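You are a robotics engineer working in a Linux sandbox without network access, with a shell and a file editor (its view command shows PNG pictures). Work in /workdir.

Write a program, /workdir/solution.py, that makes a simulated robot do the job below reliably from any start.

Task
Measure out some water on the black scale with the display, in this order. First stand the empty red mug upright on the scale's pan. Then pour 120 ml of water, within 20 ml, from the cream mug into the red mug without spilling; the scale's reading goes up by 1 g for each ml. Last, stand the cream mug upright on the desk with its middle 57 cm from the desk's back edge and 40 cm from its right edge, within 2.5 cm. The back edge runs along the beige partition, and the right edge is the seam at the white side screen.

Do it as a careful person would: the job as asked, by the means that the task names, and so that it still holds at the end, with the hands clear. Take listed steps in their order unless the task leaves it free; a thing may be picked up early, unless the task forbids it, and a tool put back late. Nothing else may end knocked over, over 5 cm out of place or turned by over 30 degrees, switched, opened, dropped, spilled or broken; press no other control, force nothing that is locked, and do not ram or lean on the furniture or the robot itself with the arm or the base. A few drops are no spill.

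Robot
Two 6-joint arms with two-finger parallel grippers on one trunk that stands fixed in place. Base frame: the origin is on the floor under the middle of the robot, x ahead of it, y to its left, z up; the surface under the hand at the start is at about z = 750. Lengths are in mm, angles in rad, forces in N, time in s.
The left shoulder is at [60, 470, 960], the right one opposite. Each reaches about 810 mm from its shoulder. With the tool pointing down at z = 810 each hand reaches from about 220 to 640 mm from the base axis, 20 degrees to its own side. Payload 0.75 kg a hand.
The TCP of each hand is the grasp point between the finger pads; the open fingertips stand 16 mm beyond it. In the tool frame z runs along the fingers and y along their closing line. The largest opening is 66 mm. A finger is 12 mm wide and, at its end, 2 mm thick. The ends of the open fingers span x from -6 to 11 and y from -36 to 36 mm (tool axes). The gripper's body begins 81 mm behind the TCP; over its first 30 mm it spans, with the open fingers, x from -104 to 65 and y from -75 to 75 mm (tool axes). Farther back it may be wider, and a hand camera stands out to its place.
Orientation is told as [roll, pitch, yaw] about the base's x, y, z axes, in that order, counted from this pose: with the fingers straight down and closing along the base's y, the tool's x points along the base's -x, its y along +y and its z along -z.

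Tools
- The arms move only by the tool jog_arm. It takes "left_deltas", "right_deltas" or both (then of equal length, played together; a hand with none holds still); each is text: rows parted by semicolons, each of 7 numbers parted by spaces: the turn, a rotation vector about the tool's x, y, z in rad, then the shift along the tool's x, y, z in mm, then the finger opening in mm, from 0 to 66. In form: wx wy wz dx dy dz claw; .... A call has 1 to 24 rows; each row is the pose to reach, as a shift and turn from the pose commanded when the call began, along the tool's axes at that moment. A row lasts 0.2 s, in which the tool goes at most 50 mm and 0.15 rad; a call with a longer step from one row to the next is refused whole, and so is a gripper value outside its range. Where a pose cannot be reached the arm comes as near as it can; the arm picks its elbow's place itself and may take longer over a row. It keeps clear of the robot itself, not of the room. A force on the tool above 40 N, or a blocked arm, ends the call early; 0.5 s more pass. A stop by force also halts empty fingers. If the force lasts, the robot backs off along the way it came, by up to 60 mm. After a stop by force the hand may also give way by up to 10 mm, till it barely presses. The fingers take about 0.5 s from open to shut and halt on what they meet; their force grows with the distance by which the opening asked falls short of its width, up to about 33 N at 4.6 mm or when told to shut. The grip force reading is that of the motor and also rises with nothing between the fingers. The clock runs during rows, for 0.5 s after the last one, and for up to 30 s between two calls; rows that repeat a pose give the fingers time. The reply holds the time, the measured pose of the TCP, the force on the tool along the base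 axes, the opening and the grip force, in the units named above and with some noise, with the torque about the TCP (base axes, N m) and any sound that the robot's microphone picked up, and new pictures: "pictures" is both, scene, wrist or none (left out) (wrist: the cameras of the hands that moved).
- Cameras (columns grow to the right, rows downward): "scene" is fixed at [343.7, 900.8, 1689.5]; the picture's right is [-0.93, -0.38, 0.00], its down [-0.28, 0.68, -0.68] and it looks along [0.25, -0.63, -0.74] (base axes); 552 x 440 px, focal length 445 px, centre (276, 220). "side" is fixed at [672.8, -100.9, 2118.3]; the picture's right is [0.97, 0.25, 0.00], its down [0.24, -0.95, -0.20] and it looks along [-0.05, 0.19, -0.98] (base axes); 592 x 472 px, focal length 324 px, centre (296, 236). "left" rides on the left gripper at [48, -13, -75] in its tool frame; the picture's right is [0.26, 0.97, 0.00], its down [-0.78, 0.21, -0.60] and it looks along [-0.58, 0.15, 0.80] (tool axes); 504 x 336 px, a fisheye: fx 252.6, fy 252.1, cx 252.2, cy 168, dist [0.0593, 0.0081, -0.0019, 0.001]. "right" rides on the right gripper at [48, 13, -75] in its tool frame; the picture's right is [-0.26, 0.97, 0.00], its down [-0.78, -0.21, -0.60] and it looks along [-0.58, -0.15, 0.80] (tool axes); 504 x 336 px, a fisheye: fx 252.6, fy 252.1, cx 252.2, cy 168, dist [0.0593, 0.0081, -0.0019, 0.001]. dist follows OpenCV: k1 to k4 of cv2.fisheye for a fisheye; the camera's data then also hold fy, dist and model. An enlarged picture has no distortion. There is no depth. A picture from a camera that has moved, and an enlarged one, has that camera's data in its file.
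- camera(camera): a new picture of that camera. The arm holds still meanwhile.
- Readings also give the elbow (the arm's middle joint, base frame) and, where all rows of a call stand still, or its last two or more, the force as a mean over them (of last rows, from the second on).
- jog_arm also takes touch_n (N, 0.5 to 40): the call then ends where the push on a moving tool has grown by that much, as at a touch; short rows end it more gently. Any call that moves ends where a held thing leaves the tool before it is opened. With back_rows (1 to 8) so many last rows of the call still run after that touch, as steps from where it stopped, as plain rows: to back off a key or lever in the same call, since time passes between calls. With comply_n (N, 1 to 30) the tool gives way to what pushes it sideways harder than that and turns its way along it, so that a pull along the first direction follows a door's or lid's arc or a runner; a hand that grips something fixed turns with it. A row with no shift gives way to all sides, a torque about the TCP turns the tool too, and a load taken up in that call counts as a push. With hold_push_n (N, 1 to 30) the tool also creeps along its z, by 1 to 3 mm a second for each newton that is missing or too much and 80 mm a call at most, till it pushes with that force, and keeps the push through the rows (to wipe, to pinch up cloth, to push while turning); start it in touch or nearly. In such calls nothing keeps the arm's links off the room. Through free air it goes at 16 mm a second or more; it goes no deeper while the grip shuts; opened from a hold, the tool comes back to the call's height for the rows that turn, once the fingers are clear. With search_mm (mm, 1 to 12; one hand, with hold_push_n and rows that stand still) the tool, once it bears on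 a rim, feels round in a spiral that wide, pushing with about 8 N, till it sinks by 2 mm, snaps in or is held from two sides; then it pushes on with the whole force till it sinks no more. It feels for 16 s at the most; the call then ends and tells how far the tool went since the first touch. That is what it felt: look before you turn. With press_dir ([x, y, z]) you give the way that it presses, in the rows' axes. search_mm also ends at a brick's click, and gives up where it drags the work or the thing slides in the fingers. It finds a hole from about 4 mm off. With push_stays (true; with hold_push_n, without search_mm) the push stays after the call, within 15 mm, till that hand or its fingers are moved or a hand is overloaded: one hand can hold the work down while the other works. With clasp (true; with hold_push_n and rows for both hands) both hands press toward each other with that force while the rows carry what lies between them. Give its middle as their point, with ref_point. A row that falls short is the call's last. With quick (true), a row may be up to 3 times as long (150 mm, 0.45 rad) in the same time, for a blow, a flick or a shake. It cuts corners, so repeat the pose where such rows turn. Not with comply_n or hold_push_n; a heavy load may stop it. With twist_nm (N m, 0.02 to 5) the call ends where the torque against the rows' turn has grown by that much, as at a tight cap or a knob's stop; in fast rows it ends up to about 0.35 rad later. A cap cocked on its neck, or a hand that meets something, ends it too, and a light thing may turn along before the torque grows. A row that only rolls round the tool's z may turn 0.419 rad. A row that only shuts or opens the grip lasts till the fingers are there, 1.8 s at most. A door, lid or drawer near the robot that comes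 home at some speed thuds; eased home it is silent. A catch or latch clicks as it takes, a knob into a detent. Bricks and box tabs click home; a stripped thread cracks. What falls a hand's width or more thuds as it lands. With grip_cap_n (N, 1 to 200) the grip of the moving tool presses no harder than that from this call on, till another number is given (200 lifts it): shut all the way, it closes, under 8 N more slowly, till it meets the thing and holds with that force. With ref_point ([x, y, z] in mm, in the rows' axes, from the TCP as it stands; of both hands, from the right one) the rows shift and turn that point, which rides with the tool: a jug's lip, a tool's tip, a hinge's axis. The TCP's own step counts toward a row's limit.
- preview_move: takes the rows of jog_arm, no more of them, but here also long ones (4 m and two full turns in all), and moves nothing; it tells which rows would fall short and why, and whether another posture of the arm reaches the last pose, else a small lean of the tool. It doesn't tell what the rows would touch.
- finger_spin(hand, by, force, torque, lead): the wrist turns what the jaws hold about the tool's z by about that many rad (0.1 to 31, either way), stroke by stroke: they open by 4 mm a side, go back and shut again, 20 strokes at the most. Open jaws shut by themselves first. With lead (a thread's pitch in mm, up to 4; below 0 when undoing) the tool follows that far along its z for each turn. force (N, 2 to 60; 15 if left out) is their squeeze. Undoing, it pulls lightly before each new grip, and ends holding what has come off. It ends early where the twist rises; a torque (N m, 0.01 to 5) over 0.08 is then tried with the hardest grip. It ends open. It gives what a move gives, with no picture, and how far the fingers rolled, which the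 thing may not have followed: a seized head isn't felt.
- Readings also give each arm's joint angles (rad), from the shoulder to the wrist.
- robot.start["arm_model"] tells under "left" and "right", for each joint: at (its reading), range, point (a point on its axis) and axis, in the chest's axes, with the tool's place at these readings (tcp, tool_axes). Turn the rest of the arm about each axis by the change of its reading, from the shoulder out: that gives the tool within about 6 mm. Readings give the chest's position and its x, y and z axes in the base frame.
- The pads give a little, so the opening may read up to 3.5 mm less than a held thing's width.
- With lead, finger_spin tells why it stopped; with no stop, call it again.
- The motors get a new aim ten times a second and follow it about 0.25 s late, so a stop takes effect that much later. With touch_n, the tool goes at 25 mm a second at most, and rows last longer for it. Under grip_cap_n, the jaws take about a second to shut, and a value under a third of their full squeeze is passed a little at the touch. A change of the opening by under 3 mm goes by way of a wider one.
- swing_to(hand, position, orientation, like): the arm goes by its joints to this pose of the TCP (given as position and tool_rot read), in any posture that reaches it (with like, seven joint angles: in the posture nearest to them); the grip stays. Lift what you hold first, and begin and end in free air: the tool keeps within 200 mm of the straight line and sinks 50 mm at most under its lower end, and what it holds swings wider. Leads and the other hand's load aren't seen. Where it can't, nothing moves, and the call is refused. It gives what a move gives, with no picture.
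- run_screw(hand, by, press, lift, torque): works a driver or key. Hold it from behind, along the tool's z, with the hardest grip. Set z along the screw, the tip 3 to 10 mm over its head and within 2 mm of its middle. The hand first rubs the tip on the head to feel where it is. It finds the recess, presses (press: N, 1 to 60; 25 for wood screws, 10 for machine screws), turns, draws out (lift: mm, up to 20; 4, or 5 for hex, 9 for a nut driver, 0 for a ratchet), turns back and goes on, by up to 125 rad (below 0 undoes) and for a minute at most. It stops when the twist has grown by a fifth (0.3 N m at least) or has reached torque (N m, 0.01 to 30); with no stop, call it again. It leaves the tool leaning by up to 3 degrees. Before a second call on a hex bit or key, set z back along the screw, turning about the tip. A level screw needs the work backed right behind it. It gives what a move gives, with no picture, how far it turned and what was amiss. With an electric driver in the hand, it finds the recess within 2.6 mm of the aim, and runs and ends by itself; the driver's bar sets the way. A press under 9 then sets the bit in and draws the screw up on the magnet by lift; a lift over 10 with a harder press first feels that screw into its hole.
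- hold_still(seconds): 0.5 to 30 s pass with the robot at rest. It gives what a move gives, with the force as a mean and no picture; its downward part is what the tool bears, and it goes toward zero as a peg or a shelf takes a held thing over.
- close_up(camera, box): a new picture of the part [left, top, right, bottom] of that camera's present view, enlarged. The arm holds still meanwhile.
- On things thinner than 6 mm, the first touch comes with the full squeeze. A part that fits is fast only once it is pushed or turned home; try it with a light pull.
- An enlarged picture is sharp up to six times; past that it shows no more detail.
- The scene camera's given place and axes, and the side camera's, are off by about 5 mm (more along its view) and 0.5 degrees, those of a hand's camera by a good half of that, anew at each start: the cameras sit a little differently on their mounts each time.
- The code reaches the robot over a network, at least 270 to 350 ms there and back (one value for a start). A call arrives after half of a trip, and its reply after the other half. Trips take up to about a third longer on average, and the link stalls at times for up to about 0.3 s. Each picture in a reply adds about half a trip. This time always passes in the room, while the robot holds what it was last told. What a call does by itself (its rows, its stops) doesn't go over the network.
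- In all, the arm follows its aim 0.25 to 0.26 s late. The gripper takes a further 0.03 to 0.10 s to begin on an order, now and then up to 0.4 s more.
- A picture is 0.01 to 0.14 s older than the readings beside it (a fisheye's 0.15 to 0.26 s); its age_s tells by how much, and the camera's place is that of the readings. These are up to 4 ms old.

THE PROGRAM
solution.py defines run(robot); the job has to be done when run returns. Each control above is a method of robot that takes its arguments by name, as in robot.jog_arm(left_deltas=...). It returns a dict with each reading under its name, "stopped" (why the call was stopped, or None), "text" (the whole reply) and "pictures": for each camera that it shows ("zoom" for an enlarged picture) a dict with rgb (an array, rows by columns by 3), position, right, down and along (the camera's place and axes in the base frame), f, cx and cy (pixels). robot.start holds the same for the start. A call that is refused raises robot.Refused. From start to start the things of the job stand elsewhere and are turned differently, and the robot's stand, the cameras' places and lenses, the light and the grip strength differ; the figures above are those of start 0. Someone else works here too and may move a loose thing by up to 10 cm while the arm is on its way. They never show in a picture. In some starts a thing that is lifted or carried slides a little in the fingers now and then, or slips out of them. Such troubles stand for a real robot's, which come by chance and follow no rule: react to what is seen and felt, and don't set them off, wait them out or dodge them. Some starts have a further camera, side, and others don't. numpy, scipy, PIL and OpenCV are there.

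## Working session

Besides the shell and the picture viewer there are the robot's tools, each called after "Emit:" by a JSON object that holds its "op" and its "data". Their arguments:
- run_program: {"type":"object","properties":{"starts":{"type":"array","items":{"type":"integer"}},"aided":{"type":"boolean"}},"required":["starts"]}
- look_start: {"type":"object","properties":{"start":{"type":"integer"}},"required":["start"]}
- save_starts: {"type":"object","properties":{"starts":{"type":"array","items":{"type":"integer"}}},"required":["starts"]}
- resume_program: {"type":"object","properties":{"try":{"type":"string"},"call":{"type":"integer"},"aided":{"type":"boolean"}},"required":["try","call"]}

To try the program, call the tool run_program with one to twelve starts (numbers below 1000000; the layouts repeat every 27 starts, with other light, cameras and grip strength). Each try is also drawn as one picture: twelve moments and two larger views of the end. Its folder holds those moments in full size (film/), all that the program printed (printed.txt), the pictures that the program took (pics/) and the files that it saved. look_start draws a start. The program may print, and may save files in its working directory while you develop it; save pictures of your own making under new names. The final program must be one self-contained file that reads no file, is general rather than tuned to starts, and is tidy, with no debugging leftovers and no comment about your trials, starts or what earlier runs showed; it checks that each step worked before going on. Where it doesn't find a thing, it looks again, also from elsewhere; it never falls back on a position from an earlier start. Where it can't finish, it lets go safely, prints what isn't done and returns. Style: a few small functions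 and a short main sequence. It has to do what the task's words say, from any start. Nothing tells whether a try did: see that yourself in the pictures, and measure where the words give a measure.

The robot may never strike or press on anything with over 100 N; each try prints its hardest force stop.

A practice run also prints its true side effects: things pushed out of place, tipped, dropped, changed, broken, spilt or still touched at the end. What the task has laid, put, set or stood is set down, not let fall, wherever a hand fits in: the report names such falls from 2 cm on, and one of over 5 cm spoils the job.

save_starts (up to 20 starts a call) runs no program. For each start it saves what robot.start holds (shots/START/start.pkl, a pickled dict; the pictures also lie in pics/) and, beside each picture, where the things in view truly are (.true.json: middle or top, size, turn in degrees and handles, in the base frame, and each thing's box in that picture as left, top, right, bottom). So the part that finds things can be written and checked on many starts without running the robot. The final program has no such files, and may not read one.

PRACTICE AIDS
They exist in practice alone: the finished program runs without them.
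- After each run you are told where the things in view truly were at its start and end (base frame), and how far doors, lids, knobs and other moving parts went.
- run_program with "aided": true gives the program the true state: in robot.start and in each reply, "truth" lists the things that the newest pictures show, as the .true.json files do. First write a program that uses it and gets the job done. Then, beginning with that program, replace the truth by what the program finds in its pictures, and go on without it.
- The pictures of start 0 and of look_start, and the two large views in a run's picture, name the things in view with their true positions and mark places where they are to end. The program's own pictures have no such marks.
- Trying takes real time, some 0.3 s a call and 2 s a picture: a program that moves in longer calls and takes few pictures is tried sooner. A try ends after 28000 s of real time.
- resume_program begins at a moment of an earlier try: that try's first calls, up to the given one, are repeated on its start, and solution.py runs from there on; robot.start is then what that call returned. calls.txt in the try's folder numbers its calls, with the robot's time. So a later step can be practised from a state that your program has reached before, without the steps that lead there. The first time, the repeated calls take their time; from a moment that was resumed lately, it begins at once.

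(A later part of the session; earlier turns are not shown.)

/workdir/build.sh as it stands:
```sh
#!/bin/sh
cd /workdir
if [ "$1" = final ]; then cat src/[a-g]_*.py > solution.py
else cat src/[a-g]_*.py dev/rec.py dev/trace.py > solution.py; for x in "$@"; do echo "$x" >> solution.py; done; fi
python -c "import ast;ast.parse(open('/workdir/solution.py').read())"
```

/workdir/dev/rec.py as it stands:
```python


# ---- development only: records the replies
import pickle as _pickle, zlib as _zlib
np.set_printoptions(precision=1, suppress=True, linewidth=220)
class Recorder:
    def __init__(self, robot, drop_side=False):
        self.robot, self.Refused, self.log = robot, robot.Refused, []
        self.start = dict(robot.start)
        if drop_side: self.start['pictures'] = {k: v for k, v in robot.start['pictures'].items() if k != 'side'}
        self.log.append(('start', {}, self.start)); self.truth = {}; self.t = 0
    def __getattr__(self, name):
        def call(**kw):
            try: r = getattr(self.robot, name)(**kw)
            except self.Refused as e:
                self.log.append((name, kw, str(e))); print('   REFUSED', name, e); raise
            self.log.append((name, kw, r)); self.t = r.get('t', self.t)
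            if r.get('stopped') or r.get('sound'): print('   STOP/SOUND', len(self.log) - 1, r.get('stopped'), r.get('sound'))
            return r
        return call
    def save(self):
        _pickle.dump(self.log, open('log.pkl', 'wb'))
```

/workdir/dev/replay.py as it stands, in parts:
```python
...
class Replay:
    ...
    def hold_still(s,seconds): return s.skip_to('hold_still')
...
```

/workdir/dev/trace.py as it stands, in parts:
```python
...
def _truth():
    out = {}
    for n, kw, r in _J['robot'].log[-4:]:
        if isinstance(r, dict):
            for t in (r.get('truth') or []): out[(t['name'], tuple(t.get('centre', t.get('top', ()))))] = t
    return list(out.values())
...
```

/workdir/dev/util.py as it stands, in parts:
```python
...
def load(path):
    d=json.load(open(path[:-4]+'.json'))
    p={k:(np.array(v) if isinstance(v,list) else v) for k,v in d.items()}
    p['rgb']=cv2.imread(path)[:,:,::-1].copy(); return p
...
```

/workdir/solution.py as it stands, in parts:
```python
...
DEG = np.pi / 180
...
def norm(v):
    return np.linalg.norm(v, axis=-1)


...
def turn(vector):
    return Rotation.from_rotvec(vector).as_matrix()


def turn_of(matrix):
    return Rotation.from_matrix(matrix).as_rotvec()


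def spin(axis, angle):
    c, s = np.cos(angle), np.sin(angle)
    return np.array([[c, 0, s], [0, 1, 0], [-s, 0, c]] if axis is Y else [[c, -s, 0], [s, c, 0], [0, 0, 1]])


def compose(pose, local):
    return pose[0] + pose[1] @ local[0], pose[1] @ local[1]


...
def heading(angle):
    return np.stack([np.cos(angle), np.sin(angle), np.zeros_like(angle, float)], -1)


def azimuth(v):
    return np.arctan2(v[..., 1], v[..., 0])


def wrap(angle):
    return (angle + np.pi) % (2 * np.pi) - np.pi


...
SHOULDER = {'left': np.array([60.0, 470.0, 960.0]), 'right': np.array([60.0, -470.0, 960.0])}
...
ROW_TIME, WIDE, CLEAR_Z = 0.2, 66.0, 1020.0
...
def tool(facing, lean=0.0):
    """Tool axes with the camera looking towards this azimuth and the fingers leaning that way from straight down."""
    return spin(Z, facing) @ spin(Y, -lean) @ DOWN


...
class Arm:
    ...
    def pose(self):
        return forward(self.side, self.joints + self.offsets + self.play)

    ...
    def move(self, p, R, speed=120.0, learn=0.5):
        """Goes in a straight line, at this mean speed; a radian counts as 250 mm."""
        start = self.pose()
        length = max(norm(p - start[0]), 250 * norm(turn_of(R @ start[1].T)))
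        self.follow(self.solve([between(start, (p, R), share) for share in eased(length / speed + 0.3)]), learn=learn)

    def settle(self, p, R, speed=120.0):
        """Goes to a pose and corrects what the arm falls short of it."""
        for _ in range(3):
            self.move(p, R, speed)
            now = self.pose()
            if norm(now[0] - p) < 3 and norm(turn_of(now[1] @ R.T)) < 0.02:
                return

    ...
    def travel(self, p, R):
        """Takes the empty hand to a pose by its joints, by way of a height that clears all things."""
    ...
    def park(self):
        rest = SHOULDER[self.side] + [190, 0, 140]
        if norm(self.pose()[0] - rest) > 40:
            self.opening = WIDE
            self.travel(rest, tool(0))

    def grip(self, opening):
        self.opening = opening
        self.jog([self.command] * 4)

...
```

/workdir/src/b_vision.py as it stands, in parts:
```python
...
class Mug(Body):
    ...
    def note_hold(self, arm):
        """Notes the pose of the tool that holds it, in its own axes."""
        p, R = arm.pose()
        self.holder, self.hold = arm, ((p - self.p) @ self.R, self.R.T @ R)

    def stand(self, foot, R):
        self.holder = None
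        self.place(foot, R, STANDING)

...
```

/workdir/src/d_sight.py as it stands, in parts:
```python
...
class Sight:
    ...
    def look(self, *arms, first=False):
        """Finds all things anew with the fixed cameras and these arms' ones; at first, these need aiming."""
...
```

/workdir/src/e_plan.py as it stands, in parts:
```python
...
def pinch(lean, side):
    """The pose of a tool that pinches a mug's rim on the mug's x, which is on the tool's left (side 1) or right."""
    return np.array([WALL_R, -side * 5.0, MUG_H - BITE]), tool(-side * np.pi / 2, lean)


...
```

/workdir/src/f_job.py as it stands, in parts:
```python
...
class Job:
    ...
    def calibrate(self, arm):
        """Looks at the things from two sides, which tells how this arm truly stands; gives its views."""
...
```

View /workdir/start0/pics/000_side.png

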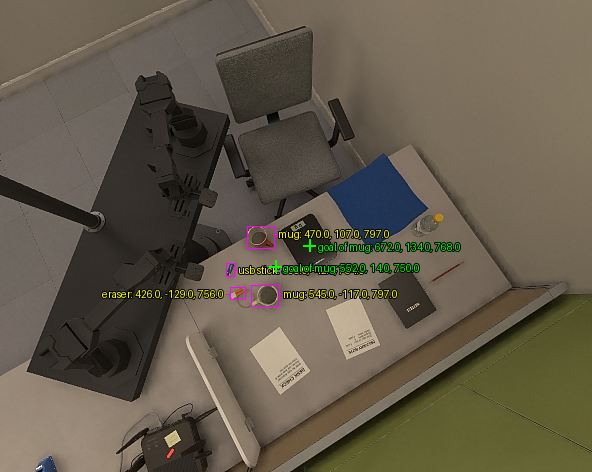

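```bash
cd /workdir && cut -c1-250 runs/017_start1/trace.txt | sed -n '12,36p'; python - <<'E'
import json
for t in json.load(open('/workdir/shots/0/pics/000_side.true.json' if __import__('os').path.exists('/workdir/shots/0/pics/000_side.true.json') else __import__('glob').glob('/workdir/shots/0/**/*side*.true.json',recursive=True)[0])):
    print(t)
E
```

```text
[ 40 t=   70] find_seam 2.7 [501.6 -51.6 749.8]
[ 44 t=   80] look sc si | scale scsi [9 4 0]| red scsi [8 4 1] h1| cream scsi [6 2 1] h-0
[ 51 t=   93] look sc si le | scale scsi [8 5 0]| red scsile [7 4 1] h1| cream scsi [6 2 1] h-0 | play l [ 0.   0.  -0.   0.2 -0.1  0.1]
[ 58 t=  105] look sc si le | scale scsi [8 4 0]| red lescsi [7 4 1] h1| cream lescsi [5 3 1] h-5 | play l [-0.   0.1  0.   0.   0.   0.1]
[ 58 t=  105] TAKE red left [308.9 -28.2 831. ] lean 40 facing -95 grip-handle 138
[ 59 t=  108] settle left [308.9 -28.2 873. ] [-0.6  0.1  0.9] [ 0.  -0.   0.2] elbow 1.66
[ 66 t=  118] look sc si le | scale scsi [8 4 0]| red lescsi [ 6  5 -1] h7 tilt 11.0/10 hold [36.1  0.  86.1] gap 5.6| cream lescsi [6 1 1] h-0 | play l [-0.1 -0.   0.   0.   0.3  0.1]
[ 66 t=  118] route [[340, -43, 785], [587, 87, 785], [587, 87, 785]]
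[ 72 t=  128] look sc si le | scale scsi [8 4 0]| red lesisc [4 5 1] h9 tilt 3.6/2 hold [35.6  0.  86.4] gap 5.0| cream si [7 2 1] h-0 | play l [-0.1 -0.  -0.2  0.5 -0.2  0.1]
[ 72 t=  128] SET red [586.6  87.3 767.7] handle 80
[ 74 t=  133] settle left [556.8  67.9 866. ] [-1.3 -1.5  1.5] [-0.4  0.2 -0.1] elbow 1.03
[ 83 t=  147] look sc si le | scale scsi [8 4 0]| red lesisc [7 5 0] h-1| cream si [7 2 1] h-0 | play l [-0.   0.1 -0.   0.1 -0.3 -0. ]
[ 85 t=  147] look sc si | scale scsi [8 4 0]| red sisc [8 4 0] h-1| cream si [7 2 1] h-0
[ 87 t=  147] look sc si | scale scsi [8 4 0]| red sisc [8 4 0] h-1| cream si [7 2 1] h-0
[ 96 t=  170] look sc si ri | scale riscsi [8 4 0]| red sisc [8 4 0] h-1| cream riscsi [5 2 1] h-5 | play r [0.1 0.1 0.  0.3 0.  0.1]
[ 96 t=  170] TAKE cream right [ 580.9 -160.8  831.1] lean 30 facing 55 grip-handle 113
[ 97 t=  174] settle right [ 580.9 -160.8  873.1] [ 0.3 -0.9  0.9] [-0.  -0.   0.2] elbow 1.25
[104 t=  183] look sc si ri | scale scsi [8 4 0]| red risisc [8 4 0] h-1| cream risisc [6 0 0] h6 tilt 9.3/10 hold [35.4  0.  84.8] gap 5.4 | play r [ 0.5  0.  -0.2 -0.9 -0.3  0.6]
[104 t=  183] route [[564, -133, 785], [390, -29, 785], [390, -29, 785]]
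[107 t=  189] !!! Mishap the right arm was stopped: stopped in row 3 (right hand): the force on the tool passed its limit at 40 N (the readings are from after the stop); the commanded pose is now the measured one
[109 t=  193] route [[558, -132, 785], [548, -144, 785], [548, -144, 770]]
[112 t=  197] !!! Mishap the right arm was stopped: stopped in row 3 (right hand): the force on the tool passed its limit at 40 N (the readings are from after the stop); the commanded pose is now the measured one
[115 t=  202] !!! Mishap the right arm was stopped: stopped in row 4 (right hand): the force on the tool passed its limit at 40 N (the readings are from after the stop); the commanded pose is now the measured one
[118 t=  206] !!! Mishap the right arm was stopped: stopped in row 3 (right hand): the force on the tool passed its limit at 40 N (the readings are from after the stop); the commanded pose is now the measured one
[121 t=  210] !!! Mishap the right arm was stopped: stopped in row 3 (right hand): the force on the tool passed its limit at 40 N (the readings are from after the stop); the commanded pose is now the measured one
time_s
things
```

```bash
cd /workdir && for r in 016_start3 016_start4 017_start7; do echo $r; grep -E "TAKE|tilt|BURST" runs/$r/trace.txt | sed -E 's/look.*\| (red|cream)([^|]*tilt[^|]*).*/\1\2/' | cut -c1-150; done; python - <<'E'
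import json,glob
for t in json.load(open(glob.glob('/workdir/shots/0/**/*side*.true.json',recursive=True)[0]))['things']:
    if 'scale' in t['name'] or t['name']=='mug': print(t)
E
```

```text
016_start3
[ 56 t=   92] TAKE red left [275.2 221.1 831.2] lean 0 facing -45 grip-handle 172
[ 64 t=  105] red siscle [-1  1  2] h-12 tilt 2.0/1 hold [45.6 -0.  80.3] gap 4.2
[ 69 t=  113] red siscle [ 3 -1  1] h-12 tilt 0.1/1 hold [50.9  0.  85. ] gap 4.2
[ 88 t=  145] TAKE cream left [374.4 119.6 831.5] lean 0 facing -85 grip-handle 87
[ 96 t=  157] cream sc [ 1  7 -6] h-20 tilt 4.0/2 hold [41.8 -0.  85.2] gap 5.0
[108 t=  184] cream riscsi [ 4 -3  4] h-26 tilt 1.1/2 hold [49.6  0.  77.9] gap 4.4
[122 t=  203] cream riscle [ 0 -4 -3] h-23 tilt 29.9/30 hold [49.  -0.  79.2] gap 4.4
[129 t=  211] cream riscle [ 0 -4 -5] h-21 tilt 33.4/34 hold [50.1  0.  80.1] gap 4.4
[130 t=  214] BURST 48.0 70.0
[147 t=  251] cream sisc [  3 -10   5] h-30 tilt 3.2/1 hold [45.2 -0.  79.2] gap 3.6
016_start4
[ 56 t=   97] TAKE red left [381.7 124.6 831. ] lean 0 facing -95 grip-handle 117
[ 64 t=  111] red scsile [  8 -11  10] h16 tilt 6.3/1 hold [37.7  0.  74.4] gap 3.8
[ 71 t=  125] red silesc [5 4 2] h15 tilt 4.7/6 hold [39.2 -0.  80.2] gap 3.8
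[ 90 t=  160] TAKE cream left [448.5   5.5 830.7] lean 30 facing -70 grip-handle -67
[ 98 t=  173] cream sisc [ 7  2 -5] h6 tilt 3.1/4 hold [25.4 -0.  88.2] gap 5.3
[108 t=  193] cream lesirisc [ 7  4 -3] h10 tilt 8.6/9 hold [28.5 -0.  91.4] gap 4.1
[123 t=  216] cream sirisc [ 6  3 -2] h7 tilt 32.2/33 hold [34.1 -0.  96.7] gap 4.1
[130 t=  224] cream risc [8 2 0] h6 tilt 32.8/35 hold [30.7  0.  94.7] gap 4.1
[131 t=  228] BURST 48.0 70.0
[147 t=  262] cream lesisc [ 6  0 -3] h10 tilt 4.8/7 hold [27.1 -0.  98.4] gap 3.6
017_start7
[ 50 t=   88] TAKE red left [363.2 185.7 831.2] lean 0 facing 0 grip-handle -138
[ 58 t=  101] red silesc [ 0 -2  0] h3 tilt 1.4/1 hold [38.7  0.  79.2] gap 5.0
[ 63 t=  109] red lesc [-1 -1  2] h3 tilt 0.2/1 hold [38.4 -0.  79.4] gap 5.0
[ 82 t=  141] TAKE cream left [446.3  44.5 830.8] lean 15 facing -80 grip-handle -72
[ 90 t=  153] cream lesisc [ 0 -1 -1] h0 tilt 2.6/2 hold [36.   0.  81.9] gap 5.3 
[ 99 t=  172] cream scrisile [ 2 -1 -1] h-4 tilt 1.6/3 hold [35.8  0.  85.7] gap 5.0 
[113 t=  192] cream silescri [ 1 -2  1] h-7 tilt 31.8/33 hold [35.5  0.  87.6] gap 4.3 
[113 t=  192] BURST 48.0 66.0
[120 t=  202] cream silescri [ 2 -2  2] h-8 tilt 32.9/34 hold [35.2 -0.  87.7] gap 4.1 
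[134 t=  219] cream lesiscri [ 1 -1  0] h-8 tilt 33.9/35 hold [35.8  0.  87.6] gap 4.1 
[134 t=  219] BURST 65.2 70.2
[141 t=  230] cream lesiscri [ 2 -1  1] h-7 tilt 33.9/35 hold [35.4 -0.  86.9] gap 4.2 
[155 t=  256] cream scsile [ 0 -3  0] h-10 tilt 2.5/3 hold [36.  -0.  87.9] gap 4.2 
{'name': 'mug', 'centre': [470.0, 107.0, 797.0], 'size': [116.0, 78.0, 95.0], 'yaw': -16.0, 'tilt': 0, 'foot_top_z': [750.0, 845.0], 'handles': [[521.0, 92.0, 805.0]], 'box': [247, 226, 274, 248]}
{'name': 'post scale pan', 'top': [672.0, 134.0, 768.0], 'size': [146.0, 140.0], 'yaw': -135.0}
{'name': 'mug', 'centre': [545.0, -117.0, 797.0], 'size': [116.0, 78.0, 95.0], 'yaw': -135.0, 'tilt': 0, 'foot_top_z': [750.0, 845.0], 'handles': [[507.0, -155.0, 805.0]], 'box': [251, 285, 279, 306]}
```

```bash
cd /workdir && ls runs/017_start1/pics | sed -n '1,200p' | grep -E "right|zoom" | grep png | tail -12; tail -32 runs/017_start1/calls.txt | cut -c1-120 | head -12
```

```text
098_zoom.png
099_zoom.png
102_zoom.png
103_zoom.png
104_zoom.png
105_zoom.png
114_zoom.png
115_zoom.png
117_right.png
123_zoom.png
124_zoom.png
126_right.png
105 186.6 s jog_arm
106 188.0 s jog_arm
107 189.1 s swing_to
108 190.7 s jog_arm
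109 192.8 s jog_arm
110 194.9 s jog_arm
111 196.2 s jog_arm
112 197.3 s swing_to
113 199.0 s jog_arm
114 200.8 s jog_arm
115 201.9 s swing_to
116 203.5 s jog_arm
```

```bash
cd /workdir && cat dev/mont.py; python - <<'E'
import pickle,cv2,numpy as np,sys
sys.path.insert(0,'dev')
from mont import mont
ims=[]
for r,idx in (('017_start1',(58,96,104,66)),('017_start7',(50,82))):
    log=pickle.load(open(f'runs/{r}/log.pkl','rb'))
    for i in idx:
        p=log[i][2]['pictures']; k=list(p)[0]; ims.append(p[k]['rgb'][:,:,::-1])
h=np.vstack([np.hstack(ims[:3]),np.hstack(ims[3:])]); cv2.imwrite('tmp/m.png',h)
E
```

```text
import sys,cv2,numpy as np,glob,os
def mont(files,out,cols=3,w=560,h=440,gain=1.0):
    ims=[]
    for f in files:
        im=cv2.imread(f) if isinstance(f,str) else f
        s=min(w/im.shape[1],h/im.shape[0]); im=cv2.resize(im,None,fx=s,fy=s,interpolation=cv2.INTER_AREA if s<1 else cv2.INTER_CUBIC)
        if gain!=1: im=(255*(im/255.)**(1/gain)).astype(np.uint8)
        c=np.zeros((h,w,3),np.uint8); c[:im.shape[0],:im.shape[1]]=im[:h,:w]
        if isinstance(f,str): cv2.putText(c,os.path.basename(f)[:-4],(4,16),0,0.5,(0,255,255),1)
        ims.append(c)
    while len(ims)%cols: ims.append(np.zeros((h,w,3),np.uint8))
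    cv2.imwrite(out,np.vstack([np.hstack(ims[i:i+cols]) for i in range(0,len(ims),cols)]))
if __name__=='__main__':
    d=sys.argv[1]; cols=int(sys.argv[2]); w=int(sys.argv[3])
    fs=[]
    for a in sys.argv[4:]: fs+=sorted(glob.glob(f'{d}/pics/{a}*.png'))
    mont(fs,'/workdir/tmp/m.png',cols,w,int(w*0.78),1.3)
```

View /workdir/tmp/m.png

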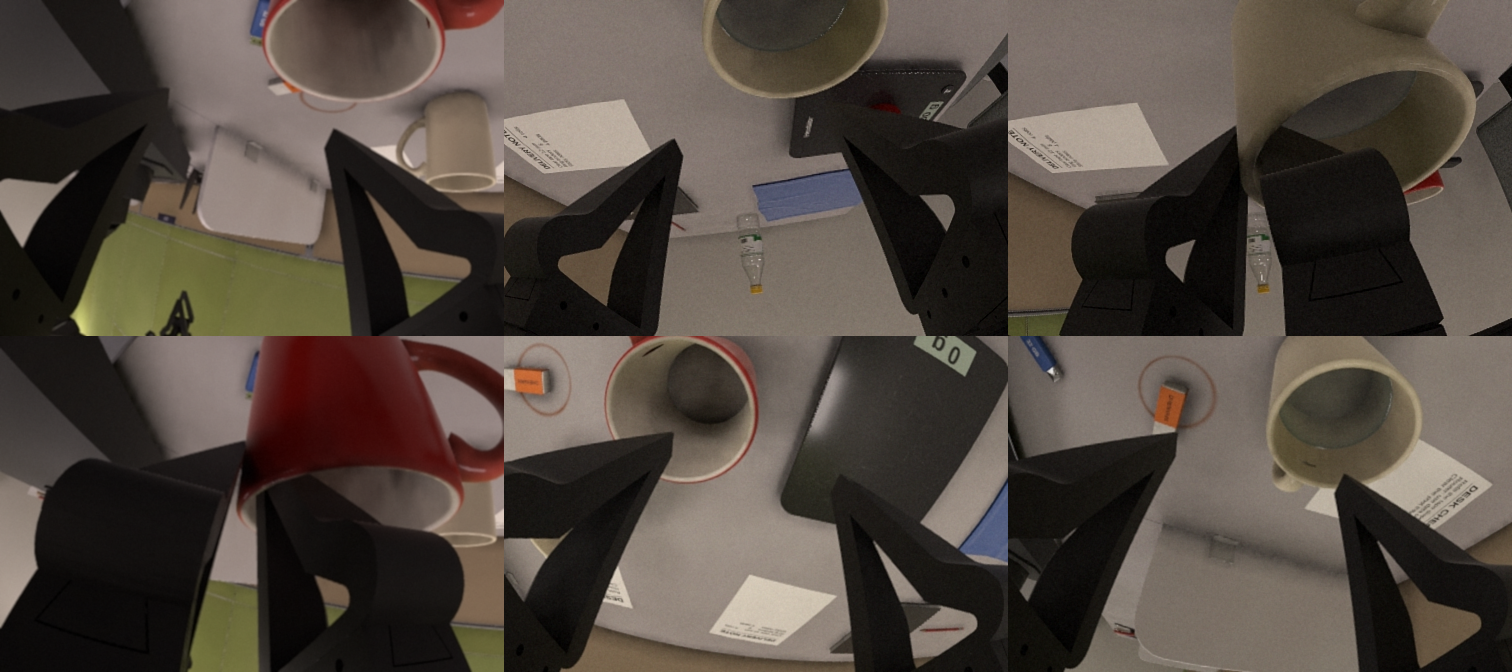

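```bash
cd /workdir && cat > dev/exp_handle.py <<'E'

def by_handle(lean, r, z):
    return np.array([r, 0, z]), tool(np.pi, lean)
def _run(robot):
    job = Job(robot); sight, cream = job.sight, job.cream
    left, arm = job.arms
    for a in job.arms: a.park()
    sight.look(first=True); job.calibrate(arm)
    def report(tag, ref):
        sight.look(arm)
        m = min([x for x in _truth() if x['name'] == 'mug'], key=lambda x: norm(cream.at([19, 0, 47.5]) - x['centre']))
        print(f"  {tag}: gap {arm.gap} shift {cream.hold[0] - ref[0]} turn {turn_of(ref[1] @ cream.hold[1].T) / DEG} true tilt {m['tilt']} yaw {m['yaw']} z {m['centre'][2]}")
    for lean, r, z in CONFIGS:
        print('CONFIG', lean, r, z)
        hold = by_handle(lean * DEG, r, z)
        sight.look(); foot, R0 = cream.p, cream.R
        p, R = compose((foot, R0), hold)
        arm.travel(p - 60 * R[:, 2], R); sight.look(arm); foot, R0 = cream.p, cream.R
        p, R = compose((foot, R0), hold)
        arm.opening = 44
        arm.settle(p - 35 * R[:, 2], R); arm.move(p, R, speed=40, learn=0); arm.grip(0)
        cream.note_hold(arm); report('gripped', hold)
        arm.load = 0.55
        arm.move(p + 35 * Z, R, speed=40); report('lifted', hold)
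        robot.hold_still(seconds=10); report('waited', hold)
        arm.settle(*compose((foot + 50 * Z, R0), cream.hold), speed=40); report('righted', hold)
        arm.move(*compose((foot + 70 * Z, R0 @ turn(X * 40 * DEG)), cream.hold), speed=60); report('tilted', hold)
        robot.hold_still(seconds=10); report('waited', hold)
        arm.move(*compose((foot + 40 * Z, R0), cream.hold), speed=60); report('back', hold)
        arm.settle(*compose((foot + 12 * Z, R0), cream.hold), speed=50)
        for load in (arm.load, 0.0):
            arm.load = load
            arm.move(*compose((foot - 2 * Z, R0), cream.hold), speed=25, learn=0)
        cream.stand(foot, R0); arm.grip(44)
        p, R = arm.pose(); arm.move(p - 60 * R[:, 2], R); arm.grip(WIDE)
CONFIGS = [(70, 60, 78), (55, 58, 68), (35, 56, 66)]
E
./build.sh && cat dev/exp_handle.py >> solution.py
```

```text
(no output)
```

Emit:
{"op": "run_program", "data": {"starts": [5,24], "aided": true}}

```text
start 5: the program ran to its end; ended at 58 s after 34 calls; force stops 0; side effects: none; picture: runs/021_start5/film.png
truly, at the start (base frame, mm): mug middle [296.0, 177.0, 797.0], turned 122.0 degrees; post scale pan top [398.0, 390.0, 768.0], turned -90.0 degrees; mug middle [344.0, 32.0, 797.0], turned -90.0 degrees; spare desk top [510.0, 360.0, 750.0], turned -90.0 degrees; front right aerial middle [620.0, -597.0, 820.0], turned to -16.2 degrees (shut 0.0, open -75.0); network plug middle [626.0, -521.0, 779.0], turned -99.0 degrees; router power plug middle [648.0, -427.0, 777.0], turned -99.0 degrees; sticky note middle [690.0, -484.0, 814.0], turned -88.0 degrees; front left aerial middle [682.0, -346.0, 799.0], turned to 63.7 degrees (shut 0.0, open 75.0); post scale tare button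 middle [294.0, 335.0, 769.0], slid to -0.0 (shut 0.0, open 2.0); right aerial middle [708.0, -638.0, 824.0], turned to -5.1 degrees (shut 0.0, open -75.0); left aerial middle [753.0, -414.0, 835.0], turned to -11.8 degrees (shut 0.0, open -75.0); post scale middle [380.0, 390.0, 759.0], turned -90.0 degrees; wireless router middle [742.0, -514.0, 782.0], turned -99.0 degrees
truly, at the end (base frame, mm): mug middle [296.0, 177.0, 797.0], turned 122.0 degrees; post scale pan top [398.0, 390.0, 768.0], turned -90.0 degrees; mug middle [342.0, 9.0, 797.0], turned -88.0 degrees; spare desk top [510.0, 360.0, 750.0], turned -90.0 degrees; eraser middle [410.0, 30.0, 756.0], turned -90.0 degrees; usb stick middle [240.0, -20.0, 754.0], turned -50.0 degrees; memo sheet middle [660.0, -20.0, 750.0], its own corners [[548.0, 43.0, 750.0], [563.0, -105.0, 750.0], [772.0, -83.0, 751.0], [757.0, 65.0, 751.0]], 100% lying open; post scale tare button middle [294.0, 335.0, 769.0], slid to -0.0 (shut 0.0, open 2.0); post scale middle [380.0, 390.0, 759.0], turned -90.0 degrees; lid middle [500.0, 760.0, 960.0], turned -90.0 degrees; microfibre cloth middle [301.0, 679.0, 753.0], its own corners [[123.0, 833.0, 743.0], [148.0, 511.0, 754.0], [470.0, 531.0, 753.0], [444.0, 853.0, 755.0]], 100% lying open
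truly, parts that move: front right aerial turns from 0 (shut) to -75 (open) degrees: -16.2 at the start, -16.2 to -16.2 on the way, -16.2 at the end; front left aerial turns from 0 (shut) to 75 (open) degrees: 63.7 at the start, 63.7 to 63.7 on the way, 63.7 at the end; post scale tare button slides from 0 (shut) to 2 (open) mm: -0 at the start, -0 to -0 on the way, -0 at the end; right aerial turns from 0 (shut) to -75 (open) degrees: -5.1 at the start, -5.1 to -5.1 on the way, -5.1 at the end; left aerial turns from 0 (shut) to -75 (open) degrees: -11.8 at the start, -11.8 to -11.8 on the way, -11.8 at the end
CONFIG 70 60 78
  gripped: gap 20.2 shift [-0.5  0.2 -1.2] turn [-0.8  0.2 -0.1] true tilt 0 yaw -91.0 z 798.0
   STOP/SOUND 33 stopped in row 9 (right hand): the held thing left the tool; the commanded pose is now the measured one None
), share) for share in eased(length / speed + 0.3)]), learn=learn)
    ~~~~~~~~~~~^^^^^^^^^^^^^^^^^^^^^^^^^^^^^^^^^^^^^^^^^^^^^^^^^^^^^^^^^^^^^^^^^^^^^^^^^^^^^^^^^^^^^^^^^^^^^^^^^^^
  File "solution.py", line 590, in follow
    self.jog(commands + [commands[-1]] * rest + [still])
    ~~~~~~~~^^^^^^^^^^^^^^^^^^^^^^^^^^^^^^^^^^^^^^^^^^^^
  File "solution.py", line 579, in jog
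    raise Mishap(f'the {self.side} arm was stopped: {reply["stopped"]}')
<run_path>.Mishap: the right arm was stopped: stopped in row 9 (right hand): the held thing left the tool; the commanded pose is now the measured one

start 24: the program ran to its end; ended at 84 s after 47 calls; force stops 0; side effects: mug is still touched; picture: runs/021_start24/film.png
truly, at the start (base frame, mm): mug middle [280.0, 143.0, 797.0], turned -168.0 degrees; post scale pan top [436.0, 320.0, 768.0], turned -90.0 degrees; mug middle [363.0, 9.0, 797.0], turned -90.0 degrees; spare desk top [510.0, 360.0, 750.0], turned -90.0 degrees; front right aerial middle [620.0, -597.0, 820.0], turned to -16.2 degrees (shut 0.0, open -75.0); network plug middle [626.0, -521.0, 779.0], turned -99.0 degrees; router power plug middle [648.0, -427.0, 777.0], turned -99.0 degrees; sticky note middle [690.0, -484.0, 814.0], turned -88.0 degrees; front left aerial middle [682.0, -346.0, 799.0], turned to 63.7 degrees (shut 0.0, open 75.0); post scale tare button middle [332.0, 265.0, 769.0], slid to -0.0 (shut 0.0, open 2.0); post scale middle [418.0, 320.0, 759.0], turned -90.0 degrees; right aerial middle [708.0, -638.0, 824.0], turned to -5.1 degrees (shut 0.0, open -75.0); left aerial middle [753.0, -414.0, 835.0], turned to -11.8 degrees (shut 0.0, open -75.0); wireless router middle [742.0, -514.0, 782.0], turned -99.0 degrees
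truly, at the end (base frame, mm): mug middle [280.0, 143.0, 797.0], turned -168.0 degrees; post scale pan top [436.0, 320.0, 768.0], turned -90.0 degrees; mug middle [366.0, 7.0, 845.0], turned -88.0 degrees; spare desk top [510.0, 360.0, 750.0], turned -90.0 degrees; eraser middle [448.0, -40.0, 756.0], turned -90.0 degrees; usb stick middle [240.0, -20.0, 754.0], turned -50.0 degrees; post scale tare button middle [332.0, 265.0, 769.0], slid to -0.0 (shut 0.0, open 2.0); memo sheet middle [660.0, -20.0, 750.0], its own corners [[548.0, 43.0, 750.0], [563.0, -105.0, 750.0], [772.0, -83.0, 751.0], [757.0, 65.0, 751.0]], 100% lying open; post scale middle [418.0, 320.0, 759.0], turned -90.0 degrees; lid middle [500.0, 760.0, 960.0], turned -90.0 degrees; microfibre cloth middle [301.0, 679.0, 753.0], its own corners [[123.0, 833.0, 743.0], [148.0, 511.0, 754.0], [470.0, 531.0, 753.0], [444.0, 853.0, 755.0]], 100% lying open
truly, parts that move: front right aerial turns from 0 (shut) to -75 (open) degrees: -16.2 at the start, -16.2 to -16.2 on the way, -16.2 at the end; front left aerial turns from 0 (shut) to 75 (open) degrees: 63.7 at the start, 63.7 to 63.7 on the way, 63.7 at the end; post scale tare button slides from 0 (shut) to 2 (open) mm: -0 at the start, -0 to -0 on the way, -0 at the end; right aerial turns from 0 (shut) to -75 (open) degrees: -5.1 at the start, -5.1 to -5.1 on the way, -5.1 at the end; left aerial turns from 0 (shut) to -75 (open) degrees: -11.8 at the start, -11.8 to -11.8 on the way, -11.8 at the end
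CONFIG 70 60 78
  gripped: gap 21.6 shift [ 0.7  1.2 -0.3] turn [ 0.5 -0.1  0.4] true tilt 0 yaw -89.0 z 798.0
  lifted: gap 21.6 shift [ 1.   2.  -1.1] turn [  0.8 -16.7  -0.5] true tilt 22 yaw -87.0 z 819.0
  waited: gap 21.6 shift [ 0.9  2.1 -4.5] turn [ -0.3 -19.5  -0.7] true tilt 23 yaw -87.0 z 821.0
  righted: gap 21.6 shift [-0.3  2.2 -5.9] turn [ -0.4 -22.6  -0.7] true tilt 4 yaw -88.0 z 845.0
 R0 @ turn(X * 40 * DEG)), cream.hold), speed=60); report('tilted', hold)
    ~~~~~~~~^^^^^^^^^^^^^^^^^^^^^^^^^^^^^^^^^^^^^^^^^^^^^^^^^^^^^^^^^^^^^^^^^^^^^^^^^^
  File "solution.py", line 603, in move
    self.follow(self.solve([between(start, (p, R), share) for share in eased(length / speed + 0.3)]), learn=learn)
                ~~~~~~~~~~^^^^^^^^^^^^^^^^^^^^^^^^^^^^^^^^^^^^^^^^^^^^^^^^^^^^^^^^^^^^^^^^^^^^^^^^^^
  File "solution.py", line 596, in solve
    raise Mishap(f'the {self.side} hand cannot reach {poses[-1][0].round()}')
<run_path>.Mishap: the right hand cannot reach [319. -25. 877.]
```

```bash
cd /workdir && cat > dev/exp_handle.py <<'E'

def by_handle(lean, r, z):
    return np.array([r, 0, z]), tool(np.pi, lean)
def _run(robot):
    job = Job(robot); sight, cream = job.sight, job.cream
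    left, arm = job.arms
    for a in job.arms: a.park()
    sight.look(first=True); job.calibrate(arm)
    def report(tag, ref):
        sight.look(arm)
        m = min([x for x in _truth() if x['name'] == 'mug'], key=lambda x: norm(cream.at([19, 0, 47.5]) - x['centre']))
        print(f"  {tag}: gap {arm.gap} shift {(cream.hold[0] - ref[0]).round()} turn {(turn_of(ref[1] @ cream.hold[1].T) / DEG).round()} tilt {m['tilt']} z {m['centre'][2]}")
    for lean, r, z in CONFIGS:
      try:
        print('CONFIG', lean, r, z)
        sight.look(); foot, R0 = cream.p, cream.R
        out = azimuth(foot - SHOULDER['right'])
        if r: hold = by_handle(lean * DEG, r, z); axis = X
        else:
            a = wrap(out + 95 * DEG - azimuth(R0[:, 0])); axis = heading(a + np.pi / 2)
            hold = compose((np.zeros(3), spin(Z, a)), (pinch(lean * DEG, 1)[0] + (BITE - z) * Z, pinch(lean * DEG, 1)[1]))
        p, R = compose((foot, R0), hold); back = -R[:, 2] if r else Z
        arm.travel(p + 75 * back, R); sight.look(arm); foot, R0 = cream.p, cream.R
        p, R = compose((foot, R0), hold)
        arm.opening = 44 if r else 36
        arm.settle(p + 50 * back, R); arm.move(p, R, speed=40, learn=0); arm.grip(0)
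        cream.note_hold(arm); print('  grip', robot.log[-1][2]['right_grip_force'], arm.gap)
        arm.load = 0.55
        arm.move(p + 30 * Z, R, speed=40); report('lifted', hold)
        arm.settle(*compose((foot + 35 * Z, R0), cream.hold), speed=40)
        robot.hold_still(seconds=15); report('righted', hold)
        for sign in (-1, 1):
            try: arm.move(*compose((foot + 60 * Z, R0 @ turn(axis * sign * 38 * DEG)), cream.hold), speed=60); break
            except Mishap as e: print(str(e)[:60])
        report('tilted', hold)
        robot.hold_still(seconds=10)
        arm.move(*compose((foot + 30 * Z, R0), cream.hold), speed=60); report('back', hold)
        arm.settle(*compose((foot + 12 * Z, R0), cream.hold), speed=50)
        for load in (arm.load, 0.0):
            arm.load = load
            arm.move(*compose((foot - 2 * Z, R0), cream.hold), speed=25, learn=0)
      except Mishap as e: print(str(e)[:90])
      arm.load = 0; cream.stand(foot, R0); arm.grip(44 if r else 36)
      p, R = arm.pose(); arm.move(p + 70 * back, R); arm.grip(WIDE)
CONFIGS = [(30, 53, 38), (42, 55, 40), (45, 0, 14), (55, 0, 9)]
E
./build.sh && cat dev/exp_handle.py >> solution.py
```

```text
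(no output)
```

Emit:
{"op": "run_program", "data": {"starts": [5,24,51], "aided": true}}

```text
start 5: the program ran to its end; ended at 317 s after 149 calls; force stops 0; side effects: spilled 126 ml or g; something was spilt; picture: runs/022_start5/film.png
truly, at the start (base frame, mm): mug middle [296.0, 177.0, 797.0], turned 122.0 degrees; post scale pan top [398.0, 390.0, 768.0], turned -90.0 degrees; mug middle [344.0, 32.0, 797.0], turned -90.0 degrees; spare desk top [510.0, 360.0, 750.0], turned -90.0 degrees; front right aerial middle [620.0, -597.0, 820.0], turned to -16.2 degrees (shut 0.0, open -75.0); network plug middle [626.0, -521.0, 779.0], turned -99.0 degrees; router power plug middle [648.0, -427.0, 777.0], turned -99.0 degrees; sticky note middle [690.0, -484.0, 814.0], turned -88.0 degrees; front left aerial middle [682.0, -346.0, 799.0], turned to 63.7 degrees (shut 0.0, open 75.0); post scale tare button middle [294.0, 335.0, 769.0], slid to -0.0 (shut 0.0, open 2.0); right aerial middle [708.0, -638.0, 824.0], turned to -5.1 degrees (shut 0.0, open -75.0); left aerial middle [753.0, -414.0, 835.0], turned to -11.8 degrees (shut 0.0, open -75.0); post scale middle [380.0, 390.0, 759.0], turned -90.0 degrees; wireless router middle [742.0, -514.0, 782.0], turned -99.0 degrees
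truly, at the end (base frame, mm): mug middle [296.0, 180.0, 797.0], turned 121.0 degrees; post scale pan top [398.0, 390.0, 768.0], turned -90.0 degrees; mug middle [336.0, 46.0, 797.0], turned -84.0 degrees; spare desk top [510.0, 360.0, 750.0], turned -90.0 degrees; usb stick middle [240.0, -20.0, 754.0], turned -50.0 degrees; eraser middle [410.0, 30.0, 756.0], turned -90.0 degrees; post scale tare button middle [294.0, 335.0, 769.0], slid to -0.0 (shut 0.0, open 2.0); post scale middle [380.0, 390.0, 759.0], turned -90.0 degrees; lid middle [500.0, 760.0, 960.0], turned -90.0 degrees; microfibre cloth middle [301.0, 679.0, 753.0], its own corners [[123.0, 833.0, 743.0], [148.0, 511.0, 754.0], [470.0, 531.0, 753.0], [444.0, 853.0, 755.0]], 100% lying open; memo sheet middle [660.0, -20.0, 750.0], its own corners [[548.0, 43.0, 750.0], [563.0, -105.0, 750.0], [772.0, -83.0, 751.0], [757.0, 65.0, 751.0]], 100% lying open
truly, parts that move: front right aerial turns from 0 (shut) to -75 (open) degrees: -16.2 at the start, -16.2 to -16.2 on the way, -16.2 at the end; front left aerial turns from 0 (shut) to 75 (open) degrees: 63.7 at the start, 63.7 to 63.7 on the way, 63.7 at the end; post scale tare button slides from 0 (shut) to 2 (open) mm: -0 at the start, -0 to -0 on the way, -0 at the end; right aerial turns from 0 (shut) to -75 (open) degrees: -5.1 at the start, -5.1 to -5.1 on the way, -5.1 at the end; left aerial turns from 0 (shut) to -75 (open) degrees: -11.8 at the start, -11.8 to -11.8 on the way, -11.8 at the end
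CONFIG 30 53 38
  grip 32.4 13.8
  lifted: gap 13.8 shift [0. 1. 1.] turn [-0. -0. -0.] tilt 22 z 813.0
  righted: gap 13.8 shift [0. 1. 1.] turn [-0. -0. -0.] tilt 29 z 816.0
  tilted: gap 13.8 shift [-0. -5. -2.] turn [ 1.  1. -1.] tilt 65 z 814.0
  back: gap 13.8 shift [-0. -5. -2.] turn [ 1.  1. -1.] tilt 28 z 815.0
CONFIG 42 55 40
  grip 33.0 13.8
  lifted: gap 13.8 shift [-6. -2.  2.] turn [-1. -5. -0.] tilt 24 z 814.0
  righted: gap 13.8 shift [-8. -5.  5.] turn [-3. -8. -0.] tilt 30 z 816.0
  tilted: gap 13.8 shift [-8. -5.  5.] turn [-3. -8. -0.] tilt 67 z 819.0
  back: gap 13.8 shift [-8. -5.  5.] turn [-3. -8. -0.] tilt 48 z 819.0
CONFIG 45 0 14
  grip 33.1 10.2
  lifted: gap 7.0 shift [1. 1. 4.] turn [ 2.  9. -0.] tilt 10 z 818.0
  righted: gap 7.0 shift [2. 3. 6.] turn [ 4. 10.  0.] tilt 2 z 833.0
  tilted: gap 7.0 shift [2. 2. 6.] turn [ 4.  9. -0.] tilt 36 z 835.0
  back: gap 7.0 shift [2. 2. 6.] turn [ 4. 11.  0.] tilt 2 z 824.0
CONFIG 55 0 9
the right hand cannot reach [308.  80. 886.]

start 24: the program ran to its end; ended at 322 s after 147 calls; force stops 0; side effects: spilled 85 ml or g; something was spilt; picture: runs/022_start24/film.png
truly, at the start (base frame, mm): mug middle [280.0, 143.0, 797.0], turned -168.0 degrees; post scale pan top [436.0, 320.0, 768.0], turned -90.0 degrees; mug middle [363.0, 9.0, 797.0], turned -90.0 degrees; spare desk top [510.0, 360.0, 750.0], turned -90.0 degrees; front right aerial middle [620.0, -597.0, 820.0], turned to -16.2 degrees (shut 0.0, open -75.0); network plug middle [626.0, -521.0, 779.0], turned -99.0 degrees; router power plug middle [648.0, -427.0, 777.0], turned -99.0 degrees; sticky note middle [690.0, -484.0, 814.0], turned -88.0 degrees; front left aerial middle [682.0, -346.0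, 799.0], turned to 63.7 degrees (shut 0.0, open 75.0); post scale tare button middle [332.0, 265.0, 769.0], slid to -0.0 (shut 0.0, open 2.0); post scale middle [418.0, 320.0, 759.0], turned -90.0 degrees; right aerial middle [708.0, -638.0, 824.0], turned to -5.1 degrees (shut 0.0, open -75.0); left aerial middle [753.0, -414.0, 835.0], turned to -11.8 degrees (shut 0.0, open -75.0); wireless router middle [742.0, -514.0, 782.0], turned -99.0 degrees
truly, at the end (base frame, mm): mug middle [280.0, 143.0, 797.0], turned -168.0 degrees; post scale pan top [436.0, 320.0, 768.0], turned -90.0 degrees; mug middle [383.0, 30.0, 797.0], turned -63.0 degrees; spare desk top [510.0, 360.0, 750.0], turned -90.0 degrees; usb stick middle [240.0, -20.0, 754.0], turned -50.0 degrees; eraser middle [448.0, -40.0, 756.0], turned -90.0 degrees; post scale tare button middle [332.0, 265.0, 769.0], slid to -0.0 (shut 0.0, open 2.0); post scale middle [418.0, 320.0, 759.0], turned -90.0 degrees; memo sheet middle [660.0, -20.0, 750.0], its own corners [[548.0, 43.0, 750.0], [563.0, -105.0, 750.0], [772.0, -83.0, 750.0], [757.0, 65.0, 752.0]], 100% lying open; lid middle [500.0, 760.0, 960.0], turned -90.0 degrees; microfibre cloth middle [301.0, 679.0, 753.0], its own corners [[123.0, 833.0, 743.0], [148.0, 511.0, 754.0], [470.0, 531.0, 753.0], [444.0, 853.0, 755.0]], 100% lying open
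truly, parts that move: front right aerial turns from 0 (shut) to -75 (open) degrees: -16.2 at the start, -16.2 to -16.2 on the way, -16.2 at the end; front left aerial turns from 0 (shut) to 75 (open) degrees: 63.7 at the start, 63.7 to 63.7 on the way, 63.7 at the end; post scale tare button slides from 0 (shut) to 2 (open) mm: -0 at the start, -0 to -0 on the way, -0 at the end; right aerial turns from 0 (shut) to -75 (open) degrees: -5.1 at the start, -5.1 to -5.1 on the way, -5.1 at the end; left aerial turns from 0 (shut) to -75 (open) degrees: -11.8 at the start, -11.8 to -11.8 on the way, -11.8 at the end
CONFIG 30 53 38
  grip 32.9 14.3
  lifted: gap 13.8 shift [ 7.  0. -7.] turn [ 0. -6.  0.] tilt 20 z 812.0
  righted: gap 13.8 shift [ 3.  2. -4.] turn [ -2. -14.  -0.] tilt 21 z 812.0
  tilted: gap 13.8 shift [ 3.  2. -4.] turn [ -2. -14.  -0.] tilt 59 z 815.0
  back: gap 13.8 shift [ 8.  3. -3.] turn [ -2. -28.  -0.] tilt 24 z 814.0
CONFIG 42 55 40
  grip 33.3 9.7
  lifted: gap 9.7 shift [2. 1. 1.] turn [0. 1. 0.] tilt 0 z 823.0
  righted: gap 9.4 shift [3. 2. 2.] turn [0. 1. 0.] tilt 0 z 831.0
  tilted: gap 9.4 shift [2. 1. 1.] turn [3. 1. 0.] tilt 38 z 847.0
  back: gap 9.4 shift [2. 1. 2.] turn [0. 0. 0.] tilt 3 z 825.0
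CONFIG 45 0 14
  grip 32.8 11.3
  lifted: gap 7.4 shift [8. 2. 2.] turn [6. 5. 0.] tilt 9 z 822.0
  righted: gap 7.1 shift [7. 2. 2.] turn [8. 7. 0.] tilt 2 z 832.0
  tilted: gap 6.9 shift [7. 1. 7.] turn [ 9.  6. -1.] tilt 37 z 837.0
  back: gap 4.6 shift [ 8. -1.  4.] turn [ 8.  9. -1.] tilt 3 z 822.0
CONFIG 55 0 9
the right hand cannot reach [345.  74. 886.]

start 51: the program ran to its end; ended at 240 s after 120 calls; force stops 2, the hardest at 40 N; side effects: mug tipped; spilled 202 ml or g; something was spilt; picture: runs/022_start51/film.png
truly, at the start (base frame, mm): mug middle [280.0, 143.0, 797.0], turned -168.0 degrees; post scale pan top [436.0, 320.0, 768.0], turned -90.0 degrees; mug middle [363.0, 9.0, 797.0], turned -90.0 degrees; spare desk top [510.0, 360.0, 750.0], turned -90.0 degrees; usb stick middle [240.0, -20.0, 754.0], turned -50.0 degrees; eraser middle [448.0, -40.0, 756.0], turned -90.0 degrees; post scale tare button middle [332.0, 265.0, 769.0], slid to -0.0 (shut 0.0, open 2.0); post scale middle [418.0, 320.0, 759.0], turned -90.0 degrees
truly, at the end (base frame, mm): mug middle [304.0, 165.0, 797.0], turned -145.0 degrees; post scale pan top [436.0, 320.0, 768.0], turned -90.0 degrees; mug middle [358.0, 17.0, 806.0], turned 9.0 degrees; spare desk top [510.0, 360.0, 750.0], turned -90.0 degrees; post scale tare button middle [332.0, 265.0, 769.0], slid to -0.0 (shut 0.0, open 2.0); post scale middle [418.0, 320.0, 759.0], turned -90.0 degrees; usb stick middle [240.0, -20.0, 754.0], turned -50.0 degrees; eraser middle [448.0, -40.0, 756.0], turned -90.0 degrees; lid middle [500.0, 760.0, 960.0], turned -90.0 degrees; microfibre cloth middle [301.0, 679.0, 753.0], its own corners [[124.0, 833.0, 743.0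], [148.0, 511.0, 754.0], [470.0, 531.0, 753.0], [444.0, 853.0, 755.0]], 100% lying open
truly, parts that move: post scale tare button slides from 0 (shut) to 2 (open) mm: -0 at the start, -0 to -0 on the way, -0 at the end; front left aerial turns from 0 (shut) to 75 (open) degrees: 63.7 at the start, 63.7 to 63.7 on the way, 63.7 at the end
CONFIG 30 53 38
  grip 26.8 14.2
  lifted: gap 14.0 shift [ 5. -8. -2.] turn [ -5. -13.   1.] tilt 23 z 813.0
  righted: gap 14.0 shift [  8. -10.  -3.] turn [ -6. -28.   2.] tilt 25 z 814.0
  tilted: gap 13.8 shift [  8. -10.  -3.] turn [ -6. -28.   2.] tilt 89 z 804.0
  back: gap 14.8 shift [  7. -11.  -3.] turn [ -5. -28.   2.] tilt 89 z 806.0
   STOP/SOUND 50 stopped in row 7 (right hand): the force on the tool passed its limit at 40 N (the readings are from after the stop); the commanded pose is now the measured one None
the right arm was stopped: stopped in row 7 (right hand): the force on the tool passed its
CONFIG 42 55 40
the right hand cannot reach [353. 153. 827.]
CONFIG 45 0 14
the right hand cannot reach [340. 173. 881.]
CONFIG 55 0 9
  grip 27.0 9.2
  lifted: gap 6.8 shift [-1. -2.  7.] turn [ 1. -0. -0.] tilt 9 z 820.0
  righted: gap 6.8 shift [-2. -3.  8.] turn [ 1.  0. -0.] tilt 9 z 828.0
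   STOP/SOUND 103 stopped in row 3 (right hand): the force on the tool passed its limit at 40 N (the readings are from after the stop); the commanded pose is now the measured one None
the right arm was stopped: stopped in row 3 (right hand): th
the right hand cannot reach [266. 232. 860.]
  tilted: gap 6.8 shift [-3. -4.  9.] turn [ 2.  0. -1.] tilt 8 z 816.0
  back: gap 6.8 shift [-3. -5. 10.] turn [ 2.  0. -1.] tilt 10 z 827.0
```

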